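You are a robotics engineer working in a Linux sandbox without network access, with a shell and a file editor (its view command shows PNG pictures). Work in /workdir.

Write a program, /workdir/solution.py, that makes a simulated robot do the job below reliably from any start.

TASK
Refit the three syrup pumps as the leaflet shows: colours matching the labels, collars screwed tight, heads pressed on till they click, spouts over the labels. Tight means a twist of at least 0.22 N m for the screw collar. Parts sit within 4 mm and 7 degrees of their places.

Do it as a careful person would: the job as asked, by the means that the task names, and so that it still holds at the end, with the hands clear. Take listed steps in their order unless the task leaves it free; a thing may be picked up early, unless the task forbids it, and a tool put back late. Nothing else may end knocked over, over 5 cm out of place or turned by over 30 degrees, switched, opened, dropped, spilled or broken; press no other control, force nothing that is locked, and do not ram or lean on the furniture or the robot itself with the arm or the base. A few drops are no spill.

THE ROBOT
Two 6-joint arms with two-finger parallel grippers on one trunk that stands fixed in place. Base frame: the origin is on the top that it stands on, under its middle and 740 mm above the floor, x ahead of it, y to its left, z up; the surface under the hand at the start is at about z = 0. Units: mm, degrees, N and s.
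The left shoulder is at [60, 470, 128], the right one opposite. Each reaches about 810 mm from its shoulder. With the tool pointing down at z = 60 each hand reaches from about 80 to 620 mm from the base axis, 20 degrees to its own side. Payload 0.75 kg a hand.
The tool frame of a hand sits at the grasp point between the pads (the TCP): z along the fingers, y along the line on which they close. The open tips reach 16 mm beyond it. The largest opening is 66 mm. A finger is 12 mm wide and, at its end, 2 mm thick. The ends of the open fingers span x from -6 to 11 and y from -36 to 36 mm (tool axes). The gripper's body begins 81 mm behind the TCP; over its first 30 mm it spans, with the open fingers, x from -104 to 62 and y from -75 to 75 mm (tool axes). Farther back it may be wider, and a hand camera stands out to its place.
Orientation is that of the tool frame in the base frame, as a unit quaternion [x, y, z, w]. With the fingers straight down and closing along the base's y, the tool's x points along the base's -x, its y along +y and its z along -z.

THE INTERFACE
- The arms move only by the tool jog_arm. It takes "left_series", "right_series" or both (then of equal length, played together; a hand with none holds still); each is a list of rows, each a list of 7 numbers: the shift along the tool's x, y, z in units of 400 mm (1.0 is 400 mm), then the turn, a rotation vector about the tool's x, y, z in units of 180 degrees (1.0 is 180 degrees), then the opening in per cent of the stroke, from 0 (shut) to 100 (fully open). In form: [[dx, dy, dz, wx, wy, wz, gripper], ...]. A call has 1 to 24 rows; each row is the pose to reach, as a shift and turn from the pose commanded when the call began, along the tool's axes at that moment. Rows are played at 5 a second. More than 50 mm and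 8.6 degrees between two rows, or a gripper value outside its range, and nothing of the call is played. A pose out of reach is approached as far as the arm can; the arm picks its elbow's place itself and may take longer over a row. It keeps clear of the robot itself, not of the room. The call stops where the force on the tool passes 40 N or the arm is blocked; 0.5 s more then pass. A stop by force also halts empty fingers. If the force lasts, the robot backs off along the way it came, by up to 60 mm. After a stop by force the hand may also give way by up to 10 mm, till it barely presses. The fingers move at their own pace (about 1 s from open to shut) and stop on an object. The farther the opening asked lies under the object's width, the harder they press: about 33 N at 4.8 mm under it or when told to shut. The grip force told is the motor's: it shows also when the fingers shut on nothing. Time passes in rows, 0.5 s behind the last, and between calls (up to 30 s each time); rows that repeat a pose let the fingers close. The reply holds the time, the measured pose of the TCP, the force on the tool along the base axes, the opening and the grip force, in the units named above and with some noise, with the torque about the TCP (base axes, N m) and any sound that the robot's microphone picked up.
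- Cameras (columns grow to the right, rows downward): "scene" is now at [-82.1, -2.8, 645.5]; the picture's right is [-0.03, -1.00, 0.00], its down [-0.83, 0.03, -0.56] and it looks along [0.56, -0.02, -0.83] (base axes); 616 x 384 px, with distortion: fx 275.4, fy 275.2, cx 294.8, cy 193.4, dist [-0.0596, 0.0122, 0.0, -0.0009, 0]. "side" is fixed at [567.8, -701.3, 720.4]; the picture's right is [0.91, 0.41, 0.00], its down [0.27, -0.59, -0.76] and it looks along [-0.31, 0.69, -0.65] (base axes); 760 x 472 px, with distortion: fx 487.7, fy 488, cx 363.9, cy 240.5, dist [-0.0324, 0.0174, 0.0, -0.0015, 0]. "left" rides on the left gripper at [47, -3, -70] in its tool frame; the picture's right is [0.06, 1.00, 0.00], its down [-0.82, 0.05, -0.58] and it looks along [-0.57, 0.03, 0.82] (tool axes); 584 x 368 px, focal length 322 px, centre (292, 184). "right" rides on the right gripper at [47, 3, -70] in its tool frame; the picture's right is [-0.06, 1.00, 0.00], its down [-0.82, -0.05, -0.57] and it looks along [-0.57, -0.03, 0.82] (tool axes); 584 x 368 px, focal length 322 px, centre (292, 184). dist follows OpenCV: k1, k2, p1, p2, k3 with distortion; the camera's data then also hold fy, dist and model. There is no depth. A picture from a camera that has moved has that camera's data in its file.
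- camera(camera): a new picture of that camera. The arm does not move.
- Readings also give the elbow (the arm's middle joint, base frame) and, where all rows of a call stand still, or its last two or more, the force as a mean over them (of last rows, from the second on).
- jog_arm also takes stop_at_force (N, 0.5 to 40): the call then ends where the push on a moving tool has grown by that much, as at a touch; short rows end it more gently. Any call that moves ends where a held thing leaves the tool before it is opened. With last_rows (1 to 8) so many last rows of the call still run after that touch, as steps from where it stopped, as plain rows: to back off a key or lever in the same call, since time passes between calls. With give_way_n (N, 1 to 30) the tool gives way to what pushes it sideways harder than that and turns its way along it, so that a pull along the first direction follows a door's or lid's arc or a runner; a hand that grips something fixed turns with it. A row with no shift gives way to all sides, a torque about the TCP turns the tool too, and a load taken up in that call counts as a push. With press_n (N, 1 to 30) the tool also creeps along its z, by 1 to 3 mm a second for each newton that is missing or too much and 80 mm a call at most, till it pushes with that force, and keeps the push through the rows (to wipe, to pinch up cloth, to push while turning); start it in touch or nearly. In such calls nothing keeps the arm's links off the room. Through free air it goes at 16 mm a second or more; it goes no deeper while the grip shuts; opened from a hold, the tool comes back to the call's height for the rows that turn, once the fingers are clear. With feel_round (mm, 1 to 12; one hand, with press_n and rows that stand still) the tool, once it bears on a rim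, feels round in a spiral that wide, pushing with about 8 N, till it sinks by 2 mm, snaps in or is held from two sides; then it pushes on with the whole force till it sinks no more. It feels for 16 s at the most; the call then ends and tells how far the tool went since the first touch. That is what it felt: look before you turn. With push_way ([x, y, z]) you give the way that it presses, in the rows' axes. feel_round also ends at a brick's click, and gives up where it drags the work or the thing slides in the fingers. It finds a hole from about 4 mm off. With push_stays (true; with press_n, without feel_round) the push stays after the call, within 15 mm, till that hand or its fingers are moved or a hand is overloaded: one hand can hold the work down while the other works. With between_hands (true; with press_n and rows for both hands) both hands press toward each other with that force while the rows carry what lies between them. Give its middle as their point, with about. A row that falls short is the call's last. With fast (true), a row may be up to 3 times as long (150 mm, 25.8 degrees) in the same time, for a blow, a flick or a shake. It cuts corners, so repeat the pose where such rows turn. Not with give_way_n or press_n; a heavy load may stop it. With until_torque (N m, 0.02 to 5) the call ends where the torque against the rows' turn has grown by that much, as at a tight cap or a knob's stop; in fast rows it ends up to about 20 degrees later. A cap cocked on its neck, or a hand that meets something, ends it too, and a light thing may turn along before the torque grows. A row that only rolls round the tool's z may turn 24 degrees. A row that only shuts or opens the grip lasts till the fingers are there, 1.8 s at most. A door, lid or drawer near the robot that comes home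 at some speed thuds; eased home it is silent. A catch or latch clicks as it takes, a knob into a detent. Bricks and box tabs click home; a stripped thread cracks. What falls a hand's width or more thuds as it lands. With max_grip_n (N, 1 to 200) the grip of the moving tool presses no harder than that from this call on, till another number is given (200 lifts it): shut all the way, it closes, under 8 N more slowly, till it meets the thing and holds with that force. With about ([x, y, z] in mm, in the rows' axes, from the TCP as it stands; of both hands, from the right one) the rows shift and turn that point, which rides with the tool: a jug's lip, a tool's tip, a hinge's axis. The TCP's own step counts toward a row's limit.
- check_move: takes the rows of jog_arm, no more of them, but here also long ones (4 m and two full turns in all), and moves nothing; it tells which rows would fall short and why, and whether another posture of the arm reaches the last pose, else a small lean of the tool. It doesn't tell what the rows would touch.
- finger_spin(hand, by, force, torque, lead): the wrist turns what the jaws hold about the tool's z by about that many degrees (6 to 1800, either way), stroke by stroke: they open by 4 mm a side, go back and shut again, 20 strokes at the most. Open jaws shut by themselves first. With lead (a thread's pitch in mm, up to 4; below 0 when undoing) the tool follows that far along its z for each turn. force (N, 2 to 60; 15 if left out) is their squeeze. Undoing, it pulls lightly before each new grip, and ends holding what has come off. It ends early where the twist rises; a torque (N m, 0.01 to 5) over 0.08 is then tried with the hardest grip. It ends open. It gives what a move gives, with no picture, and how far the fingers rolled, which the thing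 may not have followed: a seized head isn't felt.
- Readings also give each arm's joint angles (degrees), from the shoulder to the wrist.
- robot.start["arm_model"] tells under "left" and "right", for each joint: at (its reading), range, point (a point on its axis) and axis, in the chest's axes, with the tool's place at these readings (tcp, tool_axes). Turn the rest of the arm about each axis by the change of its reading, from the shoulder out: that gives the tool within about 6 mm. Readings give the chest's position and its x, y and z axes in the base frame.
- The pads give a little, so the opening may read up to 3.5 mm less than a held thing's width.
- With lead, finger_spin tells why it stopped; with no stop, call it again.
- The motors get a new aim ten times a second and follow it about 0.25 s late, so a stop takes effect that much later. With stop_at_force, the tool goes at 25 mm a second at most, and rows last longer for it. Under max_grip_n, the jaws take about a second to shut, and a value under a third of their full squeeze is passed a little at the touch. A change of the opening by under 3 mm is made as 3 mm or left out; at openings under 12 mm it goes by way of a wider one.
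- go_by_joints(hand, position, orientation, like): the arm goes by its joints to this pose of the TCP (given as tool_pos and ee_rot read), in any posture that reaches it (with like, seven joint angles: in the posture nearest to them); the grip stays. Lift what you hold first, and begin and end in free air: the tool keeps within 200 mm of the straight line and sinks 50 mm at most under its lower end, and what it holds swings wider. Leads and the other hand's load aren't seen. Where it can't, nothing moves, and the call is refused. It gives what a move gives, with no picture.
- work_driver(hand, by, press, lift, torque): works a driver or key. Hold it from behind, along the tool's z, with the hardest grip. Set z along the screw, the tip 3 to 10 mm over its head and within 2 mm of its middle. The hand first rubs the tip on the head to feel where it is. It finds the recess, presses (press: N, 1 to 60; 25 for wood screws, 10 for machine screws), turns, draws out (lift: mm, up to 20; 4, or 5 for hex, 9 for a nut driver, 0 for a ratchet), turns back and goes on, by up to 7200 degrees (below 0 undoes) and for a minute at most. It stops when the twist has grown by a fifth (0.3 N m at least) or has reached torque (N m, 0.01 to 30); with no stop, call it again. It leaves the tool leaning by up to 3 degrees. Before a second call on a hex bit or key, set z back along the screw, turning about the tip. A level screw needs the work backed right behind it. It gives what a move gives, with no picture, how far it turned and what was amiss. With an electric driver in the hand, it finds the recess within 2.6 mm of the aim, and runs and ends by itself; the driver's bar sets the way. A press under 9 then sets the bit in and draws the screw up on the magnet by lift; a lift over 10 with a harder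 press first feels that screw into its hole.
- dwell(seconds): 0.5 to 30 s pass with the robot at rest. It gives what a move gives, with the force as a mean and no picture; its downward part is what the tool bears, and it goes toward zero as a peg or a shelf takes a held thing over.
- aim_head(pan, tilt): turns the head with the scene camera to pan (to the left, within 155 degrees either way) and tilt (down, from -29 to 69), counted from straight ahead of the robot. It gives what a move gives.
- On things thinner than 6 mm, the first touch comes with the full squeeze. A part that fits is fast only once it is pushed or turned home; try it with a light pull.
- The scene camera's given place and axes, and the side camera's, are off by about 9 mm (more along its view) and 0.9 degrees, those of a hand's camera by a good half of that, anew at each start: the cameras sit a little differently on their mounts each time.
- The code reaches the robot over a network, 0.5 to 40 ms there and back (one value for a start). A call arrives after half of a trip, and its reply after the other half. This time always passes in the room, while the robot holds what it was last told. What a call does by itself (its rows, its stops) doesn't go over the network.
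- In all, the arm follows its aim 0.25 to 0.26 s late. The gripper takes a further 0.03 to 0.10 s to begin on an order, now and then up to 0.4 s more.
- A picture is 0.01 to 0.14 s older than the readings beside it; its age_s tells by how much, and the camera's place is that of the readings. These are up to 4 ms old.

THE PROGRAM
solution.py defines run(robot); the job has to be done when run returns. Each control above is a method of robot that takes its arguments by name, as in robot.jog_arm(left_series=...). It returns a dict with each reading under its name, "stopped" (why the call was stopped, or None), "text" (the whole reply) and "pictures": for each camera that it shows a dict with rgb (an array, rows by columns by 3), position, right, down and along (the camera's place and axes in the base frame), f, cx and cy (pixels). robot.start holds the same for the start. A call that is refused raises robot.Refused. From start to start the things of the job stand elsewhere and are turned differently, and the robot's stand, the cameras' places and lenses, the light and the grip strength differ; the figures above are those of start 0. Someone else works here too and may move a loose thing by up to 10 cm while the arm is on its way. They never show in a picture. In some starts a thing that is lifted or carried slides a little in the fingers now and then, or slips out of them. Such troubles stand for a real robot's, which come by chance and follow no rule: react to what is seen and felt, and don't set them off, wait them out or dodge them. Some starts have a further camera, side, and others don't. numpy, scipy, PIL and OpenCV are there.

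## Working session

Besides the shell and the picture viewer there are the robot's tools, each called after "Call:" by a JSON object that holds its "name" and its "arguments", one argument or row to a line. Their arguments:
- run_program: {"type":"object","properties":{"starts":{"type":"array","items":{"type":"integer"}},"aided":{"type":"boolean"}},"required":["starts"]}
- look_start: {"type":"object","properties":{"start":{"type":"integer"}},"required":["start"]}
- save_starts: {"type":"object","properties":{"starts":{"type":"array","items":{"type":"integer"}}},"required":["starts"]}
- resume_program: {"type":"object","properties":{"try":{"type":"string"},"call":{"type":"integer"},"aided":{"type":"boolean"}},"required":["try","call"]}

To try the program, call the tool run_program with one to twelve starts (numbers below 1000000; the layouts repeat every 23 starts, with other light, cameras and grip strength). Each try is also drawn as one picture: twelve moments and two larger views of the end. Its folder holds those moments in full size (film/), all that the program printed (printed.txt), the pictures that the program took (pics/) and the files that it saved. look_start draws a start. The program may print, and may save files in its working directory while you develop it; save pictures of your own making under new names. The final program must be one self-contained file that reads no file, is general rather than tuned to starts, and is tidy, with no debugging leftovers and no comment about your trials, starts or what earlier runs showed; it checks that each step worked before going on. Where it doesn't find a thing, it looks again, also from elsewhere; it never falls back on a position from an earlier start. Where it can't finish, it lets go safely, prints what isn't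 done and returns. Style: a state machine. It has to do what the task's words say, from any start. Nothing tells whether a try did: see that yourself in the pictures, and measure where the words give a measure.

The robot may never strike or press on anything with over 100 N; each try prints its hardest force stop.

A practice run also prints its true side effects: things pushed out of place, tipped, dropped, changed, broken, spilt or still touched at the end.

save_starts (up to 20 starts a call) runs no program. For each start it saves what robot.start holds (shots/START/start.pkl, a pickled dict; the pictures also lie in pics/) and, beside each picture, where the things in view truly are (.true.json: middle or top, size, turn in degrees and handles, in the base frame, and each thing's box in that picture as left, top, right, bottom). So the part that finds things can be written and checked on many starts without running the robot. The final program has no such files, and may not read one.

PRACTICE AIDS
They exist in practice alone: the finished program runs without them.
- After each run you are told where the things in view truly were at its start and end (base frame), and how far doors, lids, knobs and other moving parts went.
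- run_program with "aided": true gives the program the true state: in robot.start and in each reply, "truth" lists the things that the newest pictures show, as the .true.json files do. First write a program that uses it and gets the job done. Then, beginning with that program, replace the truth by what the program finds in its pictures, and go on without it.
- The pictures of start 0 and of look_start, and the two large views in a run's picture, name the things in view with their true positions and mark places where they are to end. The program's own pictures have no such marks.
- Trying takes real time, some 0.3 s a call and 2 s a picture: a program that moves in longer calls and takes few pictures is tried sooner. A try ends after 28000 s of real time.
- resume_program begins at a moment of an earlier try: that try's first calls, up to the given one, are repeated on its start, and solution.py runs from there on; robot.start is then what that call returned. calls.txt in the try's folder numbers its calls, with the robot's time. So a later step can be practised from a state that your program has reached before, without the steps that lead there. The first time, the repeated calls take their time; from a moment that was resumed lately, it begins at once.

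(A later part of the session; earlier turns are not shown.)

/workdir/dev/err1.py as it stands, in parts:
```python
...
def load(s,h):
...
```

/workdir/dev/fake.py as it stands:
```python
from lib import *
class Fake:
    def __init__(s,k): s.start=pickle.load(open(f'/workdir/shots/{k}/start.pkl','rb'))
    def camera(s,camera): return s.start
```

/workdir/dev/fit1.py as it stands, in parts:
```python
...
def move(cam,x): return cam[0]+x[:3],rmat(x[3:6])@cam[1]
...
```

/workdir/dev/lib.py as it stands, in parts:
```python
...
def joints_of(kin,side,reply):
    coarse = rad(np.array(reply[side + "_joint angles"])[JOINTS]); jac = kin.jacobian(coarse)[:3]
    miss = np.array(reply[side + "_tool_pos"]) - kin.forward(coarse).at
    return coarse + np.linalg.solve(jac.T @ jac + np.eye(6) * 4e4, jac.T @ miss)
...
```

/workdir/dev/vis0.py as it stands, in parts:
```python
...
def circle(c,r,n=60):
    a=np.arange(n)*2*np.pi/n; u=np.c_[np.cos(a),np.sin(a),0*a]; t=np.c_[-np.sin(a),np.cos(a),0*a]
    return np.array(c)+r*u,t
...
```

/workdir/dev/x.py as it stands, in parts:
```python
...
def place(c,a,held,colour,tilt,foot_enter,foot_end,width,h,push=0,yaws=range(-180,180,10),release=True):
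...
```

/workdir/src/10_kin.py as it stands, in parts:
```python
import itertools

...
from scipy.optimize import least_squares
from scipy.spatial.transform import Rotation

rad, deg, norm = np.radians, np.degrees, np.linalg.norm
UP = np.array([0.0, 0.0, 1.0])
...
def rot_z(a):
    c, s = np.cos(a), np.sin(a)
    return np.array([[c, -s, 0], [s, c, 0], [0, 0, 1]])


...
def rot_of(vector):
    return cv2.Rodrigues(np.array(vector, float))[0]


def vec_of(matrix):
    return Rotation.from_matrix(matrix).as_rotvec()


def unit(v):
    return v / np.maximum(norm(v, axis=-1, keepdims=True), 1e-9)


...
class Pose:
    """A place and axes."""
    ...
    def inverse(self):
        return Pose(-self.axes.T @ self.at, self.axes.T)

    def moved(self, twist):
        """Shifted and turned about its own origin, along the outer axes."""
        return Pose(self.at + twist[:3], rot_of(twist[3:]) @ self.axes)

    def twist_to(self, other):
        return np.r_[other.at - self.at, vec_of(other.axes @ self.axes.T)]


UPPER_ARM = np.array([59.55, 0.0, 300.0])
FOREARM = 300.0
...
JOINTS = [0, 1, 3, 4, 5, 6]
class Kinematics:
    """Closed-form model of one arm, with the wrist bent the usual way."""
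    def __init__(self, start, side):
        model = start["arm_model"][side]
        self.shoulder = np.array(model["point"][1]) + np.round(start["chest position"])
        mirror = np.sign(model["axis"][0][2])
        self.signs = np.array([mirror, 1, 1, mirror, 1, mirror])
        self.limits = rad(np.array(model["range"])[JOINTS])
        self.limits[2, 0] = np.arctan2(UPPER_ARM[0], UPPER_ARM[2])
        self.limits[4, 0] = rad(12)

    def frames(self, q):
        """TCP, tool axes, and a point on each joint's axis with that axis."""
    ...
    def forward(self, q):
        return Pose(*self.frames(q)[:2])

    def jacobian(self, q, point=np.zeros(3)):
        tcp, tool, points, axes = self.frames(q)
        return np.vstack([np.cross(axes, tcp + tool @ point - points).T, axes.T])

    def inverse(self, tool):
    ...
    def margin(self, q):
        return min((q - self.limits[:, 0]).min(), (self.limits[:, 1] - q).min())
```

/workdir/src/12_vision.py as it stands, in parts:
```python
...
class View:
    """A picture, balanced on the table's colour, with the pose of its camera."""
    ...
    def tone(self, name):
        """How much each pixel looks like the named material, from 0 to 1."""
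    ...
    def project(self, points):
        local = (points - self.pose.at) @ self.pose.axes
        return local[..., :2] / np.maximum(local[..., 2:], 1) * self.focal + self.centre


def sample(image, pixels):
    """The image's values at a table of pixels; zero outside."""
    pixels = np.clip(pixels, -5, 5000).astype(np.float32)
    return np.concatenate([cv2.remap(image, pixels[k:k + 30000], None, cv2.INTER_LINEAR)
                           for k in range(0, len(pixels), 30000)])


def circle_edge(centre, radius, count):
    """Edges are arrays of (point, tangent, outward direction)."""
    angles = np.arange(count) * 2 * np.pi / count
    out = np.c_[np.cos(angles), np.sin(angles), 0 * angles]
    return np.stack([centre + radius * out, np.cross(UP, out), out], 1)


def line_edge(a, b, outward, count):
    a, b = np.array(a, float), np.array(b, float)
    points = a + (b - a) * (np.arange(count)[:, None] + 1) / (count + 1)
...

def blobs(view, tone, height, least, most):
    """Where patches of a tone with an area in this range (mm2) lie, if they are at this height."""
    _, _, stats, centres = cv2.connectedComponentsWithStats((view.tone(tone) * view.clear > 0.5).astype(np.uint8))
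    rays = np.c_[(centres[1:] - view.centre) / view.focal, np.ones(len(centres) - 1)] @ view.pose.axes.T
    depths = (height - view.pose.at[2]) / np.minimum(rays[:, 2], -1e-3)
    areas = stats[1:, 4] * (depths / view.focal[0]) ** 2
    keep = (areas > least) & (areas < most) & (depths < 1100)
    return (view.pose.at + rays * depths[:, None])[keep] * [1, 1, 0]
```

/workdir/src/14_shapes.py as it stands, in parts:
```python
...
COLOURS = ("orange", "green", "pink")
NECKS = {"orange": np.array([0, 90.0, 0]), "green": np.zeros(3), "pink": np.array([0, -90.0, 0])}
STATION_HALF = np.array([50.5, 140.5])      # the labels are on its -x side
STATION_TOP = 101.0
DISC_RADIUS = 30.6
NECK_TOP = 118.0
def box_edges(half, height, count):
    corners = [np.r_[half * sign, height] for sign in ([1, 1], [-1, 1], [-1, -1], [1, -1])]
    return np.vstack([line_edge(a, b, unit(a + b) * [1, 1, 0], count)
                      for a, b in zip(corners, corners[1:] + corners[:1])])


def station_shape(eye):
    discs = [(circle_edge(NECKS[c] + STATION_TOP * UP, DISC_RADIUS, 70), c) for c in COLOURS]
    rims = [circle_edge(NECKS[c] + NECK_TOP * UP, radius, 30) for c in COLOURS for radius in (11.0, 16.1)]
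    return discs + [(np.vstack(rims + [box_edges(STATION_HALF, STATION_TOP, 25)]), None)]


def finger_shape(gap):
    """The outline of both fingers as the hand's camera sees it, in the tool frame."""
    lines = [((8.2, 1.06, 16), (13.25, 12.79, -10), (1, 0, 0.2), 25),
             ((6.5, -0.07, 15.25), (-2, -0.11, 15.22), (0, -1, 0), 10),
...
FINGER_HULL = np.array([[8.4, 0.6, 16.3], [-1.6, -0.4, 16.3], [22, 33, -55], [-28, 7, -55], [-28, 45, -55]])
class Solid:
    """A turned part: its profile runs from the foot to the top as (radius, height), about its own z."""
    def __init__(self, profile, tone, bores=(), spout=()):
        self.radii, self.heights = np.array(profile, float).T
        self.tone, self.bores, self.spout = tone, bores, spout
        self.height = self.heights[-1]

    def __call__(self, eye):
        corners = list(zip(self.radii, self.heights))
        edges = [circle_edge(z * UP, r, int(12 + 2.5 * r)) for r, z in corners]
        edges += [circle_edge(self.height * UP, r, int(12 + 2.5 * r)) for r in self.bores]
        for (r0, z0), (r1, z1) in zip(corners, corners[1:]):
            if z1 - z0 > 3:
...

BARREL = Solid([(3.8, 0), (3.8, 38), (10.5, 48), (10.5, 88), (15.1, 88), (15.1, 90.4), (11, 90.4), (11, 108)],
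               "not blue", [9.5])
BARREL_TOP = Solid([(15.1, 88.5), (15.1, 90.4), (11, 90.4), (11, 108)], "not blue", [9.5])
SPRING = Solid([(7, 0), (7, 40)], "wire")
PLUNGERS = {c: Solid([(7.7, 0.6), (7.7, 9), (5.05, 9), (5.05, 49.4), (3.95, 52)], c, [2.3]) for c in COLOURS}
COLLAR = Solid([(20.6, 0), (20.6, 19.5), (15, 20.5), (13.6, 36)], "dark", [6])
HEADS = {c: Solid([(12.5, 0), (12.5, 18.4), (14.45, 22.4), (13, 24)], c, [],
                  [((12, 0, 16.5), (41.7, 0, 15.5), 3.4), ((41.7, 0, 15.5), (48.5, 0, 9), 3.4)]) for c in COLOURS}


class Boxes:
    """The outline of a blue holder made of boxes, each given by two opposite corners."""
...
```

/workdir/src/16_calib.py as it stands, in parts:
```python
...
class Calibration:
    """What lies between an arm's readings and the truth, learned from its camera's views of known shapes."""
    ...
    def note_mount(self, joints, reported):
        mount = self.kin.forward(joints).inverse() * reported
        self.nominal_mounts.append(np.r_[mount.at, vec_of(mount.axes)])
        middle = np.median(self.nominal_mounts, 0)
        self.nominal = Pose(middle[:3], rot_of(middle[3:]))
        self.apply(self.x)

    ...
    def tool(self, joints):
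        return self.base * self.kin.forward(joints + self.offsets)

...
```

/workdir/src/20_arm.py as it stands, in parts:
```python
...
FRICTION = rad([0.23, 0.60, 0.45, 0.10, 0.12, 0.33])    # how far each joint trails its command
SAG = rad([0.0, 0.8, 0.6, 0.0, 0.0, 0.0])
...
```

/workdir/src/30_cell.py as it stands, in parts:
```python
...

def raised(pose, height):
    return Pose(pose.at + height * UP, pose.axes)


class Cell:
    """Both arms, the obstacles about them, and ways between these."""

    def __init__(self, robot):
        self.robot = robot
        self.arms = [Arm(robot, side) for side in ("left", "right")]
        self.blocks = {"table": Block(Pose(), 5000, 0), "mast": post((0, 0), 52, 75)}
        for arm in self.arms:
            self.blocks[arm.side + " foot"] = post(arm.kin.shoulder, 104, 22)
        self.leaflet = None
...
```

Call:
{"name": "resume_program", "arguments": {
  "try": "010_start0",
  "call": 64
}}

```text
start 0: the program ran to its end; ended at 217 s after 66 calls; force stops 0; side effects: none; picture: runs/017_start0/film.png
truly, at the start (base frame, mm): pump barrel middle [393.0, 357.0, 66.0], turned -59.0 degrees; pump spring middle [133.0, 227.0, 33.0], turned -97.0 degrees; orange plunger middle [66.0, 175.0, 31.0], turned -97.0 degrees; pump barrel middle [424.0, 305.0, 66.0], turned -59.0 degrees; pump spring middle [126.0, 167.0, 33.0], turned -97.0 degrees; green plunger middle [59.0, 115.0, 31.0], turned -97.0 degrees; pump barrel middle [454.0, 253.0, 66.0], turned -59.0 degrees; pump spring middle [119.0, 108.0, 33.0], turned -97.0 degrees; pink plunger middle [73.0, 234.0, 31.0], turned -97.0 degrees; screw collar middle [218.0, -183.0, 18.0], turned 90.0 degrees; orange pump head middle [386.0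, -273.0, 12.0], turned -115.0 degrees; screw collar middle [187.0, -302.0, 18.0], turned 107.0 degrees; green pump head middle [351.0, -123.0, 12.0], turned -85.0 degrees; screw collar middle [199.0, -422.0, 18.0], turned 125.0 degrees; pink pump head middle [287.0, -328.0, 12.0], turned -61.0 degrees; drying stand middle [424.0, 305.0, 50.0], turned -59.0 degrees
truly, at the end (base frame, mm): pump barrel middle [393.0, 357.0, 66.0], turned -59.0 degrees; pump spring middle [133.0, 227.0, 33.0], turned -97.0 degrees; orange plunger middle [66.0, 175.0, 31.0], turned -97.0 degrees; pump barrel middle [424.0, 305.0, 66.0], turned -59.0 degrees; pump spring middle [126.0, 167.0, 33.0], turned -97.0 degrees; green plunger middle [59.0, 115.0, 31.0], turned -97.0 degrees; pump barrel middle [454.0, 253.0, 66.0], turned -59.0 degrees; pump spring middle [119.0, 108.0, 33.0], turned -97.0 degrees; pink plunger middle [73.0, 234.0, 31.0], turned -97.0 degrees; screw collar middle [218.0, -183.0, 18.0], turned 90.0 degrees; orange pump head middle [386.0, -273.0, 12.0], turned -115.0 degrees; screw collar middle [187.0, -302.0, 18.0], turned 107.0 degrees; green pump head middle [351.0, -123.0, 12.0], turned -85.0 degrees; screw collar middle [199.0, -422.0, 18.0], turned 125.0 degrees; pink pump head middle [287.0, -328.0, 12.0], turned -61.0 degrees; syrup station middle [235.0, 0.0, 59.0], turned -90.0 degrees
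  yaw -100 cost 0.3
0 0 [ 1.6  0.2  0.6  1.   0.9 -0.8  0.1  0.3 -0.6 -0.8  1.2 -1.1]
0 1 [-1.3  0.7 -0.1 -1.2  0.5  0.7 -0.2 -1.5 -1.   0.8  0.8  0.1]
  yaw -90 cost 0.1
1 1 [ 2.   0.8 -1.8  1.5 -0.1 -3.9 -0.1  0.7  0.6 -0.9 -0.3 -0.1]
1 0 [-1.  -1.6 -0.4  0.1  0.1 -2.7  0.3  0.2  0.2  0.2 -0.1  0.1]
  yaw -80 cost 0.0
2 0 [ 0.3  1.4 -0.9  1.1 -0.2  0.4  0.6 -0.6 -6.3  0.1  0.2 -3.6]
2 1 [ 0.6 -0.9  1.   0.8 -1.6 -3.5 -0.7  0.3 -0.3 -1.9 -0.7  0.3]
  yaw -80 cost 0.1
3 1 [ 0.8  0.8 -0.8  0.3  0.2  1.9 -0.6 -0.4 -1.2 -0.3 -0.4 -0.1]
3 0 [-2.  -0.   0.4 -1.2 -0.4 -1.4  0.1  0.9 -1.6  1.   1.5 -1.4]
  yaw -80 cost 0.0
4 0 [-0.7  0.2 -1.3  0.8 -0.8  1.5 -0.3 -0.6 -3.4 -1.3  1.2 -3.3]
4 1 [-0.5 -0.8  0.1 -0.5 -1.3 -1.5 -0.3  1.3  0.7  0.5 -0.   1.2]
  yaw -50 cost 1.1
5 1 [ 3.5  0.7 -1.8  0.8  0.6 -0.7 -0.   0.2  0.1 -0.4  0.8  1.7]
Traceback (most recent call last):
  File "solution.py", line 944, in run
    c.park(a) if pol==k%2 else c.travel(a,a.solve(raised(g,40))+[.3,-.2,-.1,0,.2,.3])
                               ~~~~~~~~^^^^^^^^^^^^^^^^^^^^^^^^^^^^^^^^^^^^^^^^^^^^^^
  File "solution.py", line 739, in travel
    return arm.follow(arm.spaced(vias + [goal]))
           ~~~~~~~~~~^^^^^^^^^^^^^^^^^^^^^^^^^^^
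  File "solution.py", line 644, in follow
    stopped = self.play(part + part[-1:], **options)
  File "solution.py", line 928, in play
    self.read(self.robot.jog_arm(**{self.side + "_series": np.array(rows).tolist()}, **options))
              ~~~~~~~~~~~~~~~~~~^^^^^^^^^^^^^^^^^^^^^^^^^^^^^^^^^^^^^^^^^^^^^^^^^^^^^^^^^^^^^^^
  File "solution.py", line 842, in f
    rep=getattr(s.r,n)(**kw); s.n+=1; s.last=rep if n!='camera' else s.__dict__.get('last')
Refused: row 1 steps farther than a row can; nothing moved
calls 129 real 38 sim 216.8
```

```bash
cd /workdir/dev && cat > k2.py <<'E'
from fake import *
st=Fake(0).start; K={s:Kinematics(st,s) for s in('left','right')}
def torque(kin,q):
    tcp,ax,P,A=kin.frames(q); el,wr=P[2],P[3]
    ms=[(0.5*(P[0]+el),0.45),(el,.35),(0.5*(el+wr),0.3),(wr,.25),(wr+ax[:,2]*90,0.5)]
    return [sum(np.cross(p-P[j],[0,0,-9.81*m/1000])@A[j] for p,m in ms[k:]) for j,k in((0,0),(1,0),(2,2),(3,4),(4,4),(5,4))]
R=[]
for run in('010_start0','011_start0','012_start0','013_start0','015_start0','016_start0','017_start0'):
  L=pickle.load(open(f'../runs/{run}/log.pkl','rb'))
  for side,kin in K.items():
    prev=None; sdir=np.zeros(6)
    for n,nm,kw,r in L:
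        if nm=='camera': continue
        if nm!='jog_arm' or side+'_series' not in kw:
            if nm!='jog_arm': prev=None
            continue
        q=joints_of(kin,side,r); F=norm(r[side+'_wrist_force'])
        if r['stopped'] or F>4.5 or 'reach' in r['text']: prev=None; sdir=np.zeros(6); continue
        if prev is not None:
            c0=prev+sdir*FRICTION-SAG; P0=kin.forward(c0); path=[c0]
            for row in np.array(kw[side+'_series']): path.append(kin.inverse(P0*Pose(row[:3]*400,rot_of(row[3:6]*np.pi))))
            if any(p is None for p in path): prev=None; continue
            path=np.array(path); dc=path[-1]-path[0]; dq=q-prev; T=torque(kin,q); T0=torque(kin,prev); new=np.zeros(6)
            for j in range(6):
                d=np.diff(path[:,j]); d=d[abs(d)>rad(.003)]
                mono=len(d) and (np.sign(d)==np.sign(d[-1])).all()
                if not len(d) and abs(dq[j])<rad(.06): new[j]=sdir[j]
                if mono and dq[j]*np.sign(d[-1])>rad(.12):
                    new[j]=np.sign(d[-1])
                    if sdir[j] and abs(dq).max()<rad(12): R.append((j,sdir[j],new[j],deg(dc[j]),deg(dq[j]),T[j],T0[j],len(path)))
            sdir=new
        prev=q
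R=np.array(R); pickle.dump(R,open('k2.pkl','wb'))
for j in range(6):
    D=R[R[:,0]==j]; same=D[:,1]==D[:,2]; e=(D[:,3]-D[:,4])*D[:,2]
    print(j+1,'same n',same.sum(),'mean %.3f sd %.3f'%(e[same].mean(),e[same].std()),'| rev n',(~same).sum(),'F mean %.3f sd %.3f'%(e[~same].mean()/2,e[~same].std()/2),end=' ')
    if j in(1,2,4) and (~same).sum()>3:
        p=np.polyfit(abs(D[~same,5]),e[~same]/2,1); print(p,'res %.3f'%np.std(e[~same]/2-np.polyval(p,abs(D[~same,5]))),'T',abs(D[:,5]).min().round(1),abs(D[:,5]).max().round(1),end='')
    print()
E
python3 k2.py
```

```text
1 same n 21 mean 0.026 sd 0.141 | rev n 6 F mean 0.195 sd 0.070 
2 same n 31 mean -0.085 sd 0.216 | rev n 19 F mean 0.562 sd 0.172 [0.1  0.16] res 0.129 T 1.5 6.2
3 same n 59 mean 0.049 sd 0.277 | rev n 20 F mean 0.547 sd 0.208 [ 0.21 -0.01] res 0.205 T 1.9 2.8
4 same n 20 mean -0.088 sd 0.106 | rev n 19 F mean -0.005 sd 0.076 
5 same n 63 mean 0.001 sd 0.294 | rev n 13 F mean 0.275 sd 0.104 [0.73 0.25] res 0.092 T 0.0 0.2
6 same n 28 mean -0.104 sd 0.207 | rev n 26 F mean 0.217 sd 0.102 
```

```bash
cd /workdir && mkdir -p old && cp -r src old/src_v1 && python3 - <<'E'
import re
p='src/10_kin.py'; s=open(p).read()
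s=s.replace("""        self.limits[4, 0] = rad(12)
""","""        self.limits[4, 0] = rad(12)
        self.limits[5] = rad([-172, 172])
""").rstrip()+"\n"
s=s.replace('''UPPER_ARM = np.array''','''def raised(pose, height):
    return Pose(pose.at + height * UP, pose.axes)


def backed(tool, length):
    return tool * Pose([0, 0, -length])


def spun(pose, angle):
    return pose * Pose(axes=rot_z(angle))


UPPER_ARM = np.array''',1)
open(p,'w').write(s)

p='src/12_vision.py'; s=open(p).read()
s=s.replace('''        return local[..., :2] / np.maximum(local[..., 2:], 1) * self.focal + self.centre
''','''        return local[..., :2] / np.maximum(local[..., 2:], 1) * self.focal + self.centre

    def hide(self, points):
        """Leave out of account what lies behind the convex body with these corners."""
        points = points[(points - self.pose.at) @ self.pose.axes[:, 2] > 5]
        if len(points) > 2:
            cv2.fillConvexPoly(self.clear, cv2.convexHull(np.round(self.project(points)).astype(np.int32)), 0)

    def hide_balls(self, balls):
        depths = (balls[:, :3] - self.pose.at) @ self.pose.axes[:, 2]
        for ball, depth in zip(balls, depths):
            if depth > 2 * ball[3]:
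                centre = np.round(self.project(ball[:3])).astype(int).tolist()
                cv2.circle(self.clear, centre, int(ball[3] * self.focal[0] / depth), 0, -1)

    def shows(self, points):
        """The share of these points that are in the picture and not hidden."""
        return sample(self.clear, self.project(points)[:, None]).mean()
''')
i=s.index('def blobs(')
s=s[:i]+'''WORK_AREA = np.stack(np.meshgrid(np.arange(-90.0, 600, 3), np.arange(-570.0, 571, 3), 0.0), -1)[:, :, 0]


def peaks(view, tone, height, radius, count):
    """The likeliest places on the table of patches with this tone and radius, at this height."""
    image = sample(view.tone(tone) * view.clear, view.project(WORK_AREA + height * UP))
    response = cv2.GaussianBlur(image, (0, 0), radius / 6) - cv2.GaussianBlur(image, (0, 0), radius / 2)
    tops = (response > 0.12) & (response == cv2.dilate(response, np.ones((int(radius / 3) * 2 + 1,) * 2)))
    return WORK_AREA[tops][np.argsort(-response[tops])[:count]]
'''
open(p,'w').write(s)

p='src/14_shapes.py'; s=open(p).read()
s=s.replace('''def station_shape(eye):
    discs = [(circle_edge(NECKS[c] + STATION_TOP * UP, DISC_RADIUS, 70), c) for c in COLOURS]
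    rims = [circle_edge(NECKS[c] + NECK_TOP * UP, radius, 30) for c in COLOURS for radius in (11.0, 16.1)]
    return discs + [(np.vstack(rims + [box_edges(STATION_HALF, STATION_TOP, 25)]), None)]
''','''def station_shape(eye):
    discs = [(circle_edge(NECKS[c] + STATION_TOP * UP, DISC_RADIUS, 70), c) for c in COLOURS]
    return discs + [(box_edges(STATION_HALF, STATION_TOP, 25), None)]


def bare_station_shape(eye):
    rims = [circle_edge(NECKS[c] + NECK_TOP * UP, radius, 30) for c in COLOURS for radius in (11.0, 16.1)]
    return station_shape(eye) + [(np.vstack(rims), None)]
''')
s=s.replace('''        self.height = self.heights[-1]

''','''        self.height = self.heights[-1]
        levels = np.union1d(self.heights, np.arange(self.heights[0], self.height, 10))
        self.skin = np.vstack([circle_edge(z * UP, self.radii[abs(self.heights - z) < 0.1].max(
            initial=np.interp(z, self.heights, self.radii)), 8)[:, 0] for z in levels]
            + [np.linspace(a, b, 5) for a, b, _ in spout])

''')
s=s.replace('''BARREL = Solid([(3.8, 0), (3.8, 38), (10.5, 48), (10.5, 88), (15.1, 88), (15.1, 90.4), (11, 90.4), (11, 108)],
               "not blue", [9.5])
BARREL_TOP = Solid([(15.1, 88.5), (15.1, 90.4), (11, 90.4), (11, 108)], "not blue", [9.5])
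SPRING = Solid([(7, 0), (7, 40)], "wire")
PLUNGERS = {c: Solid([(7.7, 0.6), (7.7, 9), (5.05, 9), (5.05, 49.4), (3.95, 52)], c, [2.3]) for c in COLOURS}
COLLAR = Solid([(20.6, 0), (20.6, 19.5), (15, 20.5), (13.6, 36)], "dark", [6])
HEADS = {c: Solid([(12.5, 0), (12.5, 18.4), (14.45, 22.4), (13, 24)], c, [],
                  [((12, 0, 16.5), (41.7, 0, 15.5), 3.4), ((41.7, 0, 15.5), (48.5, 0, 9), 3.4)]) for c in COLOURS}

''','')
s+='''

class Kind:
    """A sort of part. It is gripped at a height over its foot, with some width, and lifted clear of its holder.
    On the pump its foot meets the entry, is let go, and ends on the seat, at the given heights over the table."""

    def __init__(self, name, shape, grip, width, lift, heights, stored=None, seated=None):
        self.name, self.shape, self.grip, self.width, self.lift = name, shape, grip, width, lift
        self.entry, self.release, self.seat = heights
        self.stored, self.seated = stored or shape, seated or shape


BARREL_TOP = [(15.1, 88), (15.1, 90.4), (11, 90.4), (11, 108)]
PLUNGER_STEM = [(5.05, 9), (5.05, 49.4), (3.95, 52)]
SPOUT = [((12, 0, 16.5), (41.7, 0, 15.5), 3.4), ((41.7, 0, 15.5), (48.5, 0, 9), 3.4)]
BARREL = Kind("barrel", Solid([(3.8, 0), (3.8, 38), (10.5, 48), (10.5, 88)] + BARREL_TOP, None, [9.5]),
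              100.5, 21.0, 106, (118, 30, 30), Solid(BARREL_TOP, "not blue", [9.5]), Solid(BARREL_TOP, None, [9.5]))
SPRING = Kind("spring", Solid([(7, 0), (7, 40)], "wire"), 32, 13.7, 45, (138, 118, 88))
PLUNGERS = {c: Kind(c + " plunger", Solid([(7.7, 0.6), (7.7, 9)] + PLUNGER_STEM, c, [2.3]), 43, 8.8, 35,
                    (138, 128, 128), seated=Solid(PLUNGER_STEM, c, [2.3])) for c in COLOURS}
COLLAR = Kind("collar", Solid([(20.6, 0), (20.6, 19.5), (15, 20.5), (13.6, 36)], "dark", [6]),
              28, 29.2, 35, (180, 115, 106))
HEADS = {c: Kind(c + " head", Solid([(12.5, 0), (12.5, 18.4), (14.45, 22.4), (13, 24)], c, [], SPOUT),
                 20, 27.3, 35, (180, 174, 170)) for c in COLOURS}


class Holder:
    """The stand or the board: its outline, its size, and its slots with the kinds that each may hold."""

    def __init__(self, name, shape, slots):
        self.name, self.shape, self.slots = name, shape, slots
        self.top = shape.high[:, 2].max()
        self.kinds = {kind for _, kind in slots}


STAND = Holder("stand", Boxes([(-95, -42, 0), (95, 42, 6)], [(-94.5, -21.5, 88.5), (94.5, 21.5, 100)],
                              [(87, -20, 0), (93, 20, 90)], [(-87, -20, 0), (-93, 20, 90)]),
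               [((x, 0, 12), BARREL) for x in (-60, 0, 60)])
BOARD = Holder("board", Boxes([(-95, -55, 0), (95, 55, 13)]),
               [((x, y, 13 if kind is SPRING else 5), kind)
                for x in (-60, 0, 60) for y in (-30, 30) for kind in (SPRING, *PLUNGERS.values())])
'''
s=re.sub(r'STAND = Boxes\(.*?\nBOARD = Boxes\(.*?\n\n\n','',s,flags=re.S)
s=s.replace("            out, ","            out, ")
open(p,'w').write(s)
E
cat > src/18_room.py <<'E'


# ---------------------------------------------------------------- what stands in the way

def block(pose, half, bottom, top, radius=0.0):
    """A rectangle, widened by a radius and raised from bottom to top in its own frame."""
    return np.r_[pose.at, pose.axes.ravel(), np.ones(2) * half, bottom, top, radius]


def post(place, radius, top):
    return block(Pose([place[0], place[1], 0]), 0, -100, top, radius)


class Obstacles:
    """Named groups of blocks."""

    def __init__(self):
        self.groups = {}

    def put(self, name, *blocks):
        self.groups[name] = blocks
        self.blocks = np.array([one for group in self.groups.values() for one in group])
        self.names = [name for name, group in self.groups.items() for _ in group]

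    def gaps(self, balls, spared=()):
        """For each block that isn't spared, its distance from the nearest of these balls."""
        blocks = self.blocks[[name not in spared for name in self.names]]
        local = (balls[:, :3] - blocks[:, None, :3]) @ blocks[:, 3:12].reshape(-1, 3, 3)
        half_x, half_y, bottom, top, radius = blocks[:, 12:].T[:, :, None]
        x, y, z = abs(local[..., 0]) - half_x, abs(local[..., 1]) - half_y, local[..., 2]
        return (beyond(beyond(x, y) - radius, np.maximum(z - top, bottom - z)) - balls[:, 3]).min(1)


def beyond(a, b):
    """The distance from a corner, given those from its two sides; negative inside."""
    return np.hypot(np.maximum(a, 0), np.maximum(b, 0)) + np.minimum(np.maximum(a, b), 0)


def balls(a, b, radius, count):
    """A row of balls as (x, y, z, radius); the arms' bodies are made of these."""
    return np.c_[np.linspace(a, b, count), np.linspace(*np.ones(2) * radius, count)]


def ball_gap(a, b):
    return (cdist(a[:, :3], b[:, :3]) - a[:, 3:] - b[:, 3]).min()


FINGER_BALLS = np.vstack([balls((6, 1.5, 13), (15, 17, -45), (3, 10), 7),
                          balls((0.5, 1.5, 13), (-17, 17, -45), (3, 10), 7), balls((-10, 20, -65), (8, 20, -65), 16, 2)])
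HAND_BALLS = np.vstack([balls((-16, -60, -95), (-16, 60, -95), 17, 7), balls((12, -60, -95), (12, 60, -95), 17, 7),
                        balls((-82, 0, -114), (-45, 0, -112), (28, 20), 3), balls((50, 0, -76), (40, 0, -95), 20, 2),
                        balls((0, 0, -135), (0, 0, -200), 38, 3)])
MAST_BALLS = balls((0, 0, 70), (-82, 0, 640), 24, 24)
SIDE_WALLS = 622.0
E
sed -i 's/^from scipy.spatial.transform import Rotation/from scipy.spatial.distance import cdist\nfrom scipy.spatial.transform import Rotation/; s/^import itertools/import copy\nimport itertools/' src/10_kin.py
cat > src/20_arm.py <<'E'


# ---------------------------------------------------------------- moving one arm

FRICTION = rad([0.20, 0.16, 0.48, 0.06, 0.16, 0.22])     # how far each joint trails its command
SHOULDER_FRICTION = rad([0, 0.0012, 0, 0, 0, 0])         # and how much farther for each mm of the wrist's reach
SAG = rad([0.0, 0.8, 0.6, 0.0, 0.0, 0.0])
COMPLIANCE = rad([0.22, 0.22, 0.22, 0.55, 0.55, 0.55]) / 1000     # per N mm
STROKE = 66.0
TUCKED = rad([0, -22, 88, 0, 112, 0])
PAD = np.array([3.2, 0.0, 11.0])            # the middle between the pads, in the tool frame
AIM = unit(np.array([-0.39, 0.0, 0.92]))    # the hand camera's line of sight just past the fingertips


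class Setback(Exception):
    """A step did not work out."""


class Arm:
    """One arm. Poses are true poses: the readings, corrected by what calibration has found."""

    def __init__(self, robot, side):
        self.robot, self.side = robot, side
        self.kin = Kinematics(robot.start, side)
        self.calibration = Calibration(self.kin)
        self.lead = np.zeros(6)
        self.opening = STROKE
        self.load = np.zeros((0, 3))
        self.read(robot.start)
        self.lens = View(robot.start["pictures"][side])
        self.calibration.note_mount(self.joints, self.lens.pose)

    def read(self, reply):
        coarse = rad(np.array(reply[self.side + "_joint angles"])[JOINTS])
        jac = self.kin.jacobian(coarse)[:3]
        miss = np.array(reply[self.side + "_tool_pos"]) - self.kin.forward(coarse).at
        self.joints = coarse + np.linalg.solve(jac.T @ jac + np.eye(6) * 4e4, jac.T @ miss)
        self.gap = reply[self.side + "_finger_gap"]
        self.force = np.array(reply[self.side + "_wrist_force"])
        self.twist = -np.array(reply[self.side + "_torque"]) @ self.kin.forward(self.joints).axes[:, 2]
        self.stopped, self.text = reply.get("stopped"), reply.get("text", "")

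    def pose(self):
        return self.calibration.tool(self.joints)

    def solve(self, tool):
        q = self.kin.inverse(self.calibration.base.inverse() * tool)
        if q is None or self.kin.margin(q - self.calibration.offsets) < rad(1.5):
            return None
        return q - self.calibration.offsets

    def body(self, q, gap, loaded=True):
        """The balls of the hand with its load, of the forearm, and of the upper arm."""
        tcp, axes, (shoulder, _, elbow, wrist, _, _), joint_axes = self.kin.frames(q + self.calibration.offsets)
        finger = FINGER_BALLS + [0, gap / 2, 0, 0]
        load = self.load if loaded else self.load[:0]
        hand = np.vstack([finger, finger * [1, -1, 1, 1], HAND_BALLS, np.c_[load, np.ones(len(load))]])
        hand[:, :3] = Pose(tcp, axes)(hand[:, :3])
        crook = shoulder + rot_of(-joint_axes[1] * np.arctan2(UPPER_ARM[0], UPPER_ARM[2])) @ unit(elbow - shoulder) * 300
        parts = hand, balls(elbow, wrist, 32, 7), balls(shoulder, crook, (45, 32), 7)
        return [np.c_[self.calibration.base(part[:, :3]), part[:, 3]] for part in parts]

    def mounted(self, view, tool, gap):
        """The view as this hand's camera has it from a tool pose, with the fingers in its way."""
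        view.tool, view.pose, view.clear = tool, tool * self.calibration.mount, np.ones_like(view.clear)
        for sign in (1, -1):
            view.hide(tool((FINGER_HULL + [0, gap / 2, 0]) * [1, sign, 1]))
        return view

    def look(self):
        view = View(self.robot.camera(camera=self.side)["pictures"][self.side])
        view.reported = view.pose
        self.calibration.note_mount(self.joints, view.reported)
        return self.mounted(view, self.calibration.tool(self.calibration.joints_of(view.reported)), self.gap)

    def outlook(self):
        """What the camera can see past the fingers and their load, in the tool frame."""
        view = self.mounted(copy.copy(self.lens), Pose(), max(self.gap, self.opening))
        view.hide(self.load)
        return view

    def friction(self, q):
        return FRICTION + SHOULDER_FRICTION * norm((self.kin.frames(q)[2][3] - self.kin.shoulder)[:2])

    def jog(self, rows, **options):
        rows = [[*row, 100 * self.opening / STROKE] for row in np.array(rows, float).tolist()]
        self.read(self.robot.jog_arm(**{self.side + "_series": rows}, **options))

    def play(self, path, pressing=False, **options):
        """One call through a list of joint vectors, each joint led by its friction."""
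        command = self.joints + self.lead - SAG
        into = self.kin.forward(command).inverse()
        rows, last, lead, before = [], self.joints, self.lead, self.joints
        for q in path:
            moving = abs(q - last) > rad(0.025)
            lead, last = np.where(moving, self.friction(q) * np.sign(q - last), lead), np.where(moving, q, last)
            for between in self.spaced(command, [q + lead - SAG], 48, 8.3):
                step = into * self.kin.forward(between)
                rows.append([*(step.at / 400), *(vec_of(step.axes) / np.pi)])
            command = q + lead - SAG
        self.jog(rows, **options)
        behind, friction = command + SAG - self.joints, self.friction(self.joints)
        if self.stopped:
            self.lead = np.zeros(6)
        elif pressing:
            self.lead = behind
        else:
            sliding = (self.joints - before) * np.sign(lead) > rad(0.12)
            self.lead = np.where(sliding, lead, np.clip(behind, -friction, friction))

    def spaced(self, start, corners, length, turn=6.0):
        """The joint-space path through the corners, cut into steps of this length and turn at most."""
        path = []
        for a, b in zip([start] + corners[:-1], corners):
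            moves = [self.kin.jacobian(a + (b - a) * s) @ (b - a) for s in np.linspace(0, 1, 2 + int(4 * norm(b - a)))]
            count = int(max(max(norm(move[:3]) / length, norm(move[3:]) / rad(turn)) for move in moves)) + 1
            path += [a + (b - a) * (k + 1) / count for k in range(count)]
        return path

    def follow(self, path):
        for k in range(0, len(path), 20):
            self.play(path[k:k + 20] + path[k:k + 20][-1:])
            if self.stopped:
                raise Setback(f"the {self.side} arm was stopped: {self.stopped}")

    def line(self, tool, step):
        """Joint vectors along the straight line to a tool pose."""
        start = self.pose()
        twist = start.twist_to(tool)
        count = int(max(norm(twist[:3]) / step, norm(twist[3:]) / rad(5))) + 1
        path = [self.solve(start.moved(twist * (k + 1) / count)) for k in range(count)]
        if any(q is None for q in path) or abs(np.diff([self.joints] + path, axis=0)).max() > rad(45):
            raise Setback(f"the {self.side} arm can't reach along a line")
        return path

    def glide(self, tool, step=10.0):
        self.follow(self.line(tool, step))

    def land(self, tool, point=PAD, tolerance=1.0):
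        """Glide slowly, and again while a point of the tool is off its place."""
        for _ in range(3):
            self.glide(tool, 4)
            if norm((tool(point) - self.pose()(point)) * [1, 1, 0.4]) < tolerance:
                return

    def probe(self, tool, force):
        """Glide until a touch with this force; tells whether there was one."""
        path = self.line(tool, 5)
        for k in range(0, len(path), 20):
            self.play(path[k:k + 20], stop_at_force=force)
            if self.stopped:
                return True
        return False

    def press(self, tool, point, force):
        """Press down with a point of the tool, which stands at this pose, without leaning over."""
        q = self.solve(tool)
        if q is None:
            raise Setback(f"the {self.side} arm can't reach to press")
        bend = COMPLIANCE * (self.kin.jacobian(q + self.calibration.offsets, point)[:3].T @ (-force * UP))
        start = self.joints + self.lead - np.clip(self.lead, -self.friction(q), self.friction(q))
        self.play([start + (q + bend - start) * share for share in (0.2, 0.4, 0.6, 0.8, 1, 1, 1)], pressing=True)

    def roll(self, by, sink=0.0, step=8.0, **options):
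        """Turn about the tool's z by some degrees, while sinking along it."""
        count = int(abs(by) / step) + 1
        shares = np.r_[np.arange(1, count + 1) / count, 1]
        self.jog(np.outer(shares, [0, 0, sink / 400, 0, 0, by / 180]), **options)
        self.lead[5] = self.friction(self.joints)[5] * np.sign(by) * self.kin.signs[5]

    def rolled(self):
        return deg(self.joints[5] * self.kin.signs[5])

    def grip(self, opening):
        """Move the fingers alone."""
        self.opening, before = opening, self.joints
        self.jog(np.zeros((3, 6)))
        self.lead = self.lead + before - self.joints
E
python3 - <<'E'
p='/workdir/src/16_calib.py'; s=open(p).read()
print(s[-900:])
E
```

```text
5 for miss in each])

        result = least_squares(misses, self.x, method="lm", xtol=1e-4, ftol=1e-5)
        self.apply(result.x)
        return np.sqrt(np.mean(result.fun ** 2))


def coarse_station(view, station, reach):
    """The station's pose, swung about the camera so that its three discs cover their colours."""
    shifts = np.array(list(itertools.product(range(-reach, reach + 1, 1 + reach // 40), repeat=2)))
    score = np.zeros(len(shifts))
    for colour in COLOURS:
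        for radius, sign in ((DISC_RADIUS - 5, 1), (DISC_RADIUS + 6, -1)):
            ring = station(circle_edge(NECKS[colour] + STATION_TOP * UP, radius, 20)[:, 0])
            score += sign * sample(view.tone(colour), view.project(ring) + shifts[:, None]).mean(1)
    right, down = shifts[np.argmax(score)] / view.focal
    return view.pose * Pose(axes=rot_of([-down, right, 0])) * view.pose.inverse() * station
```

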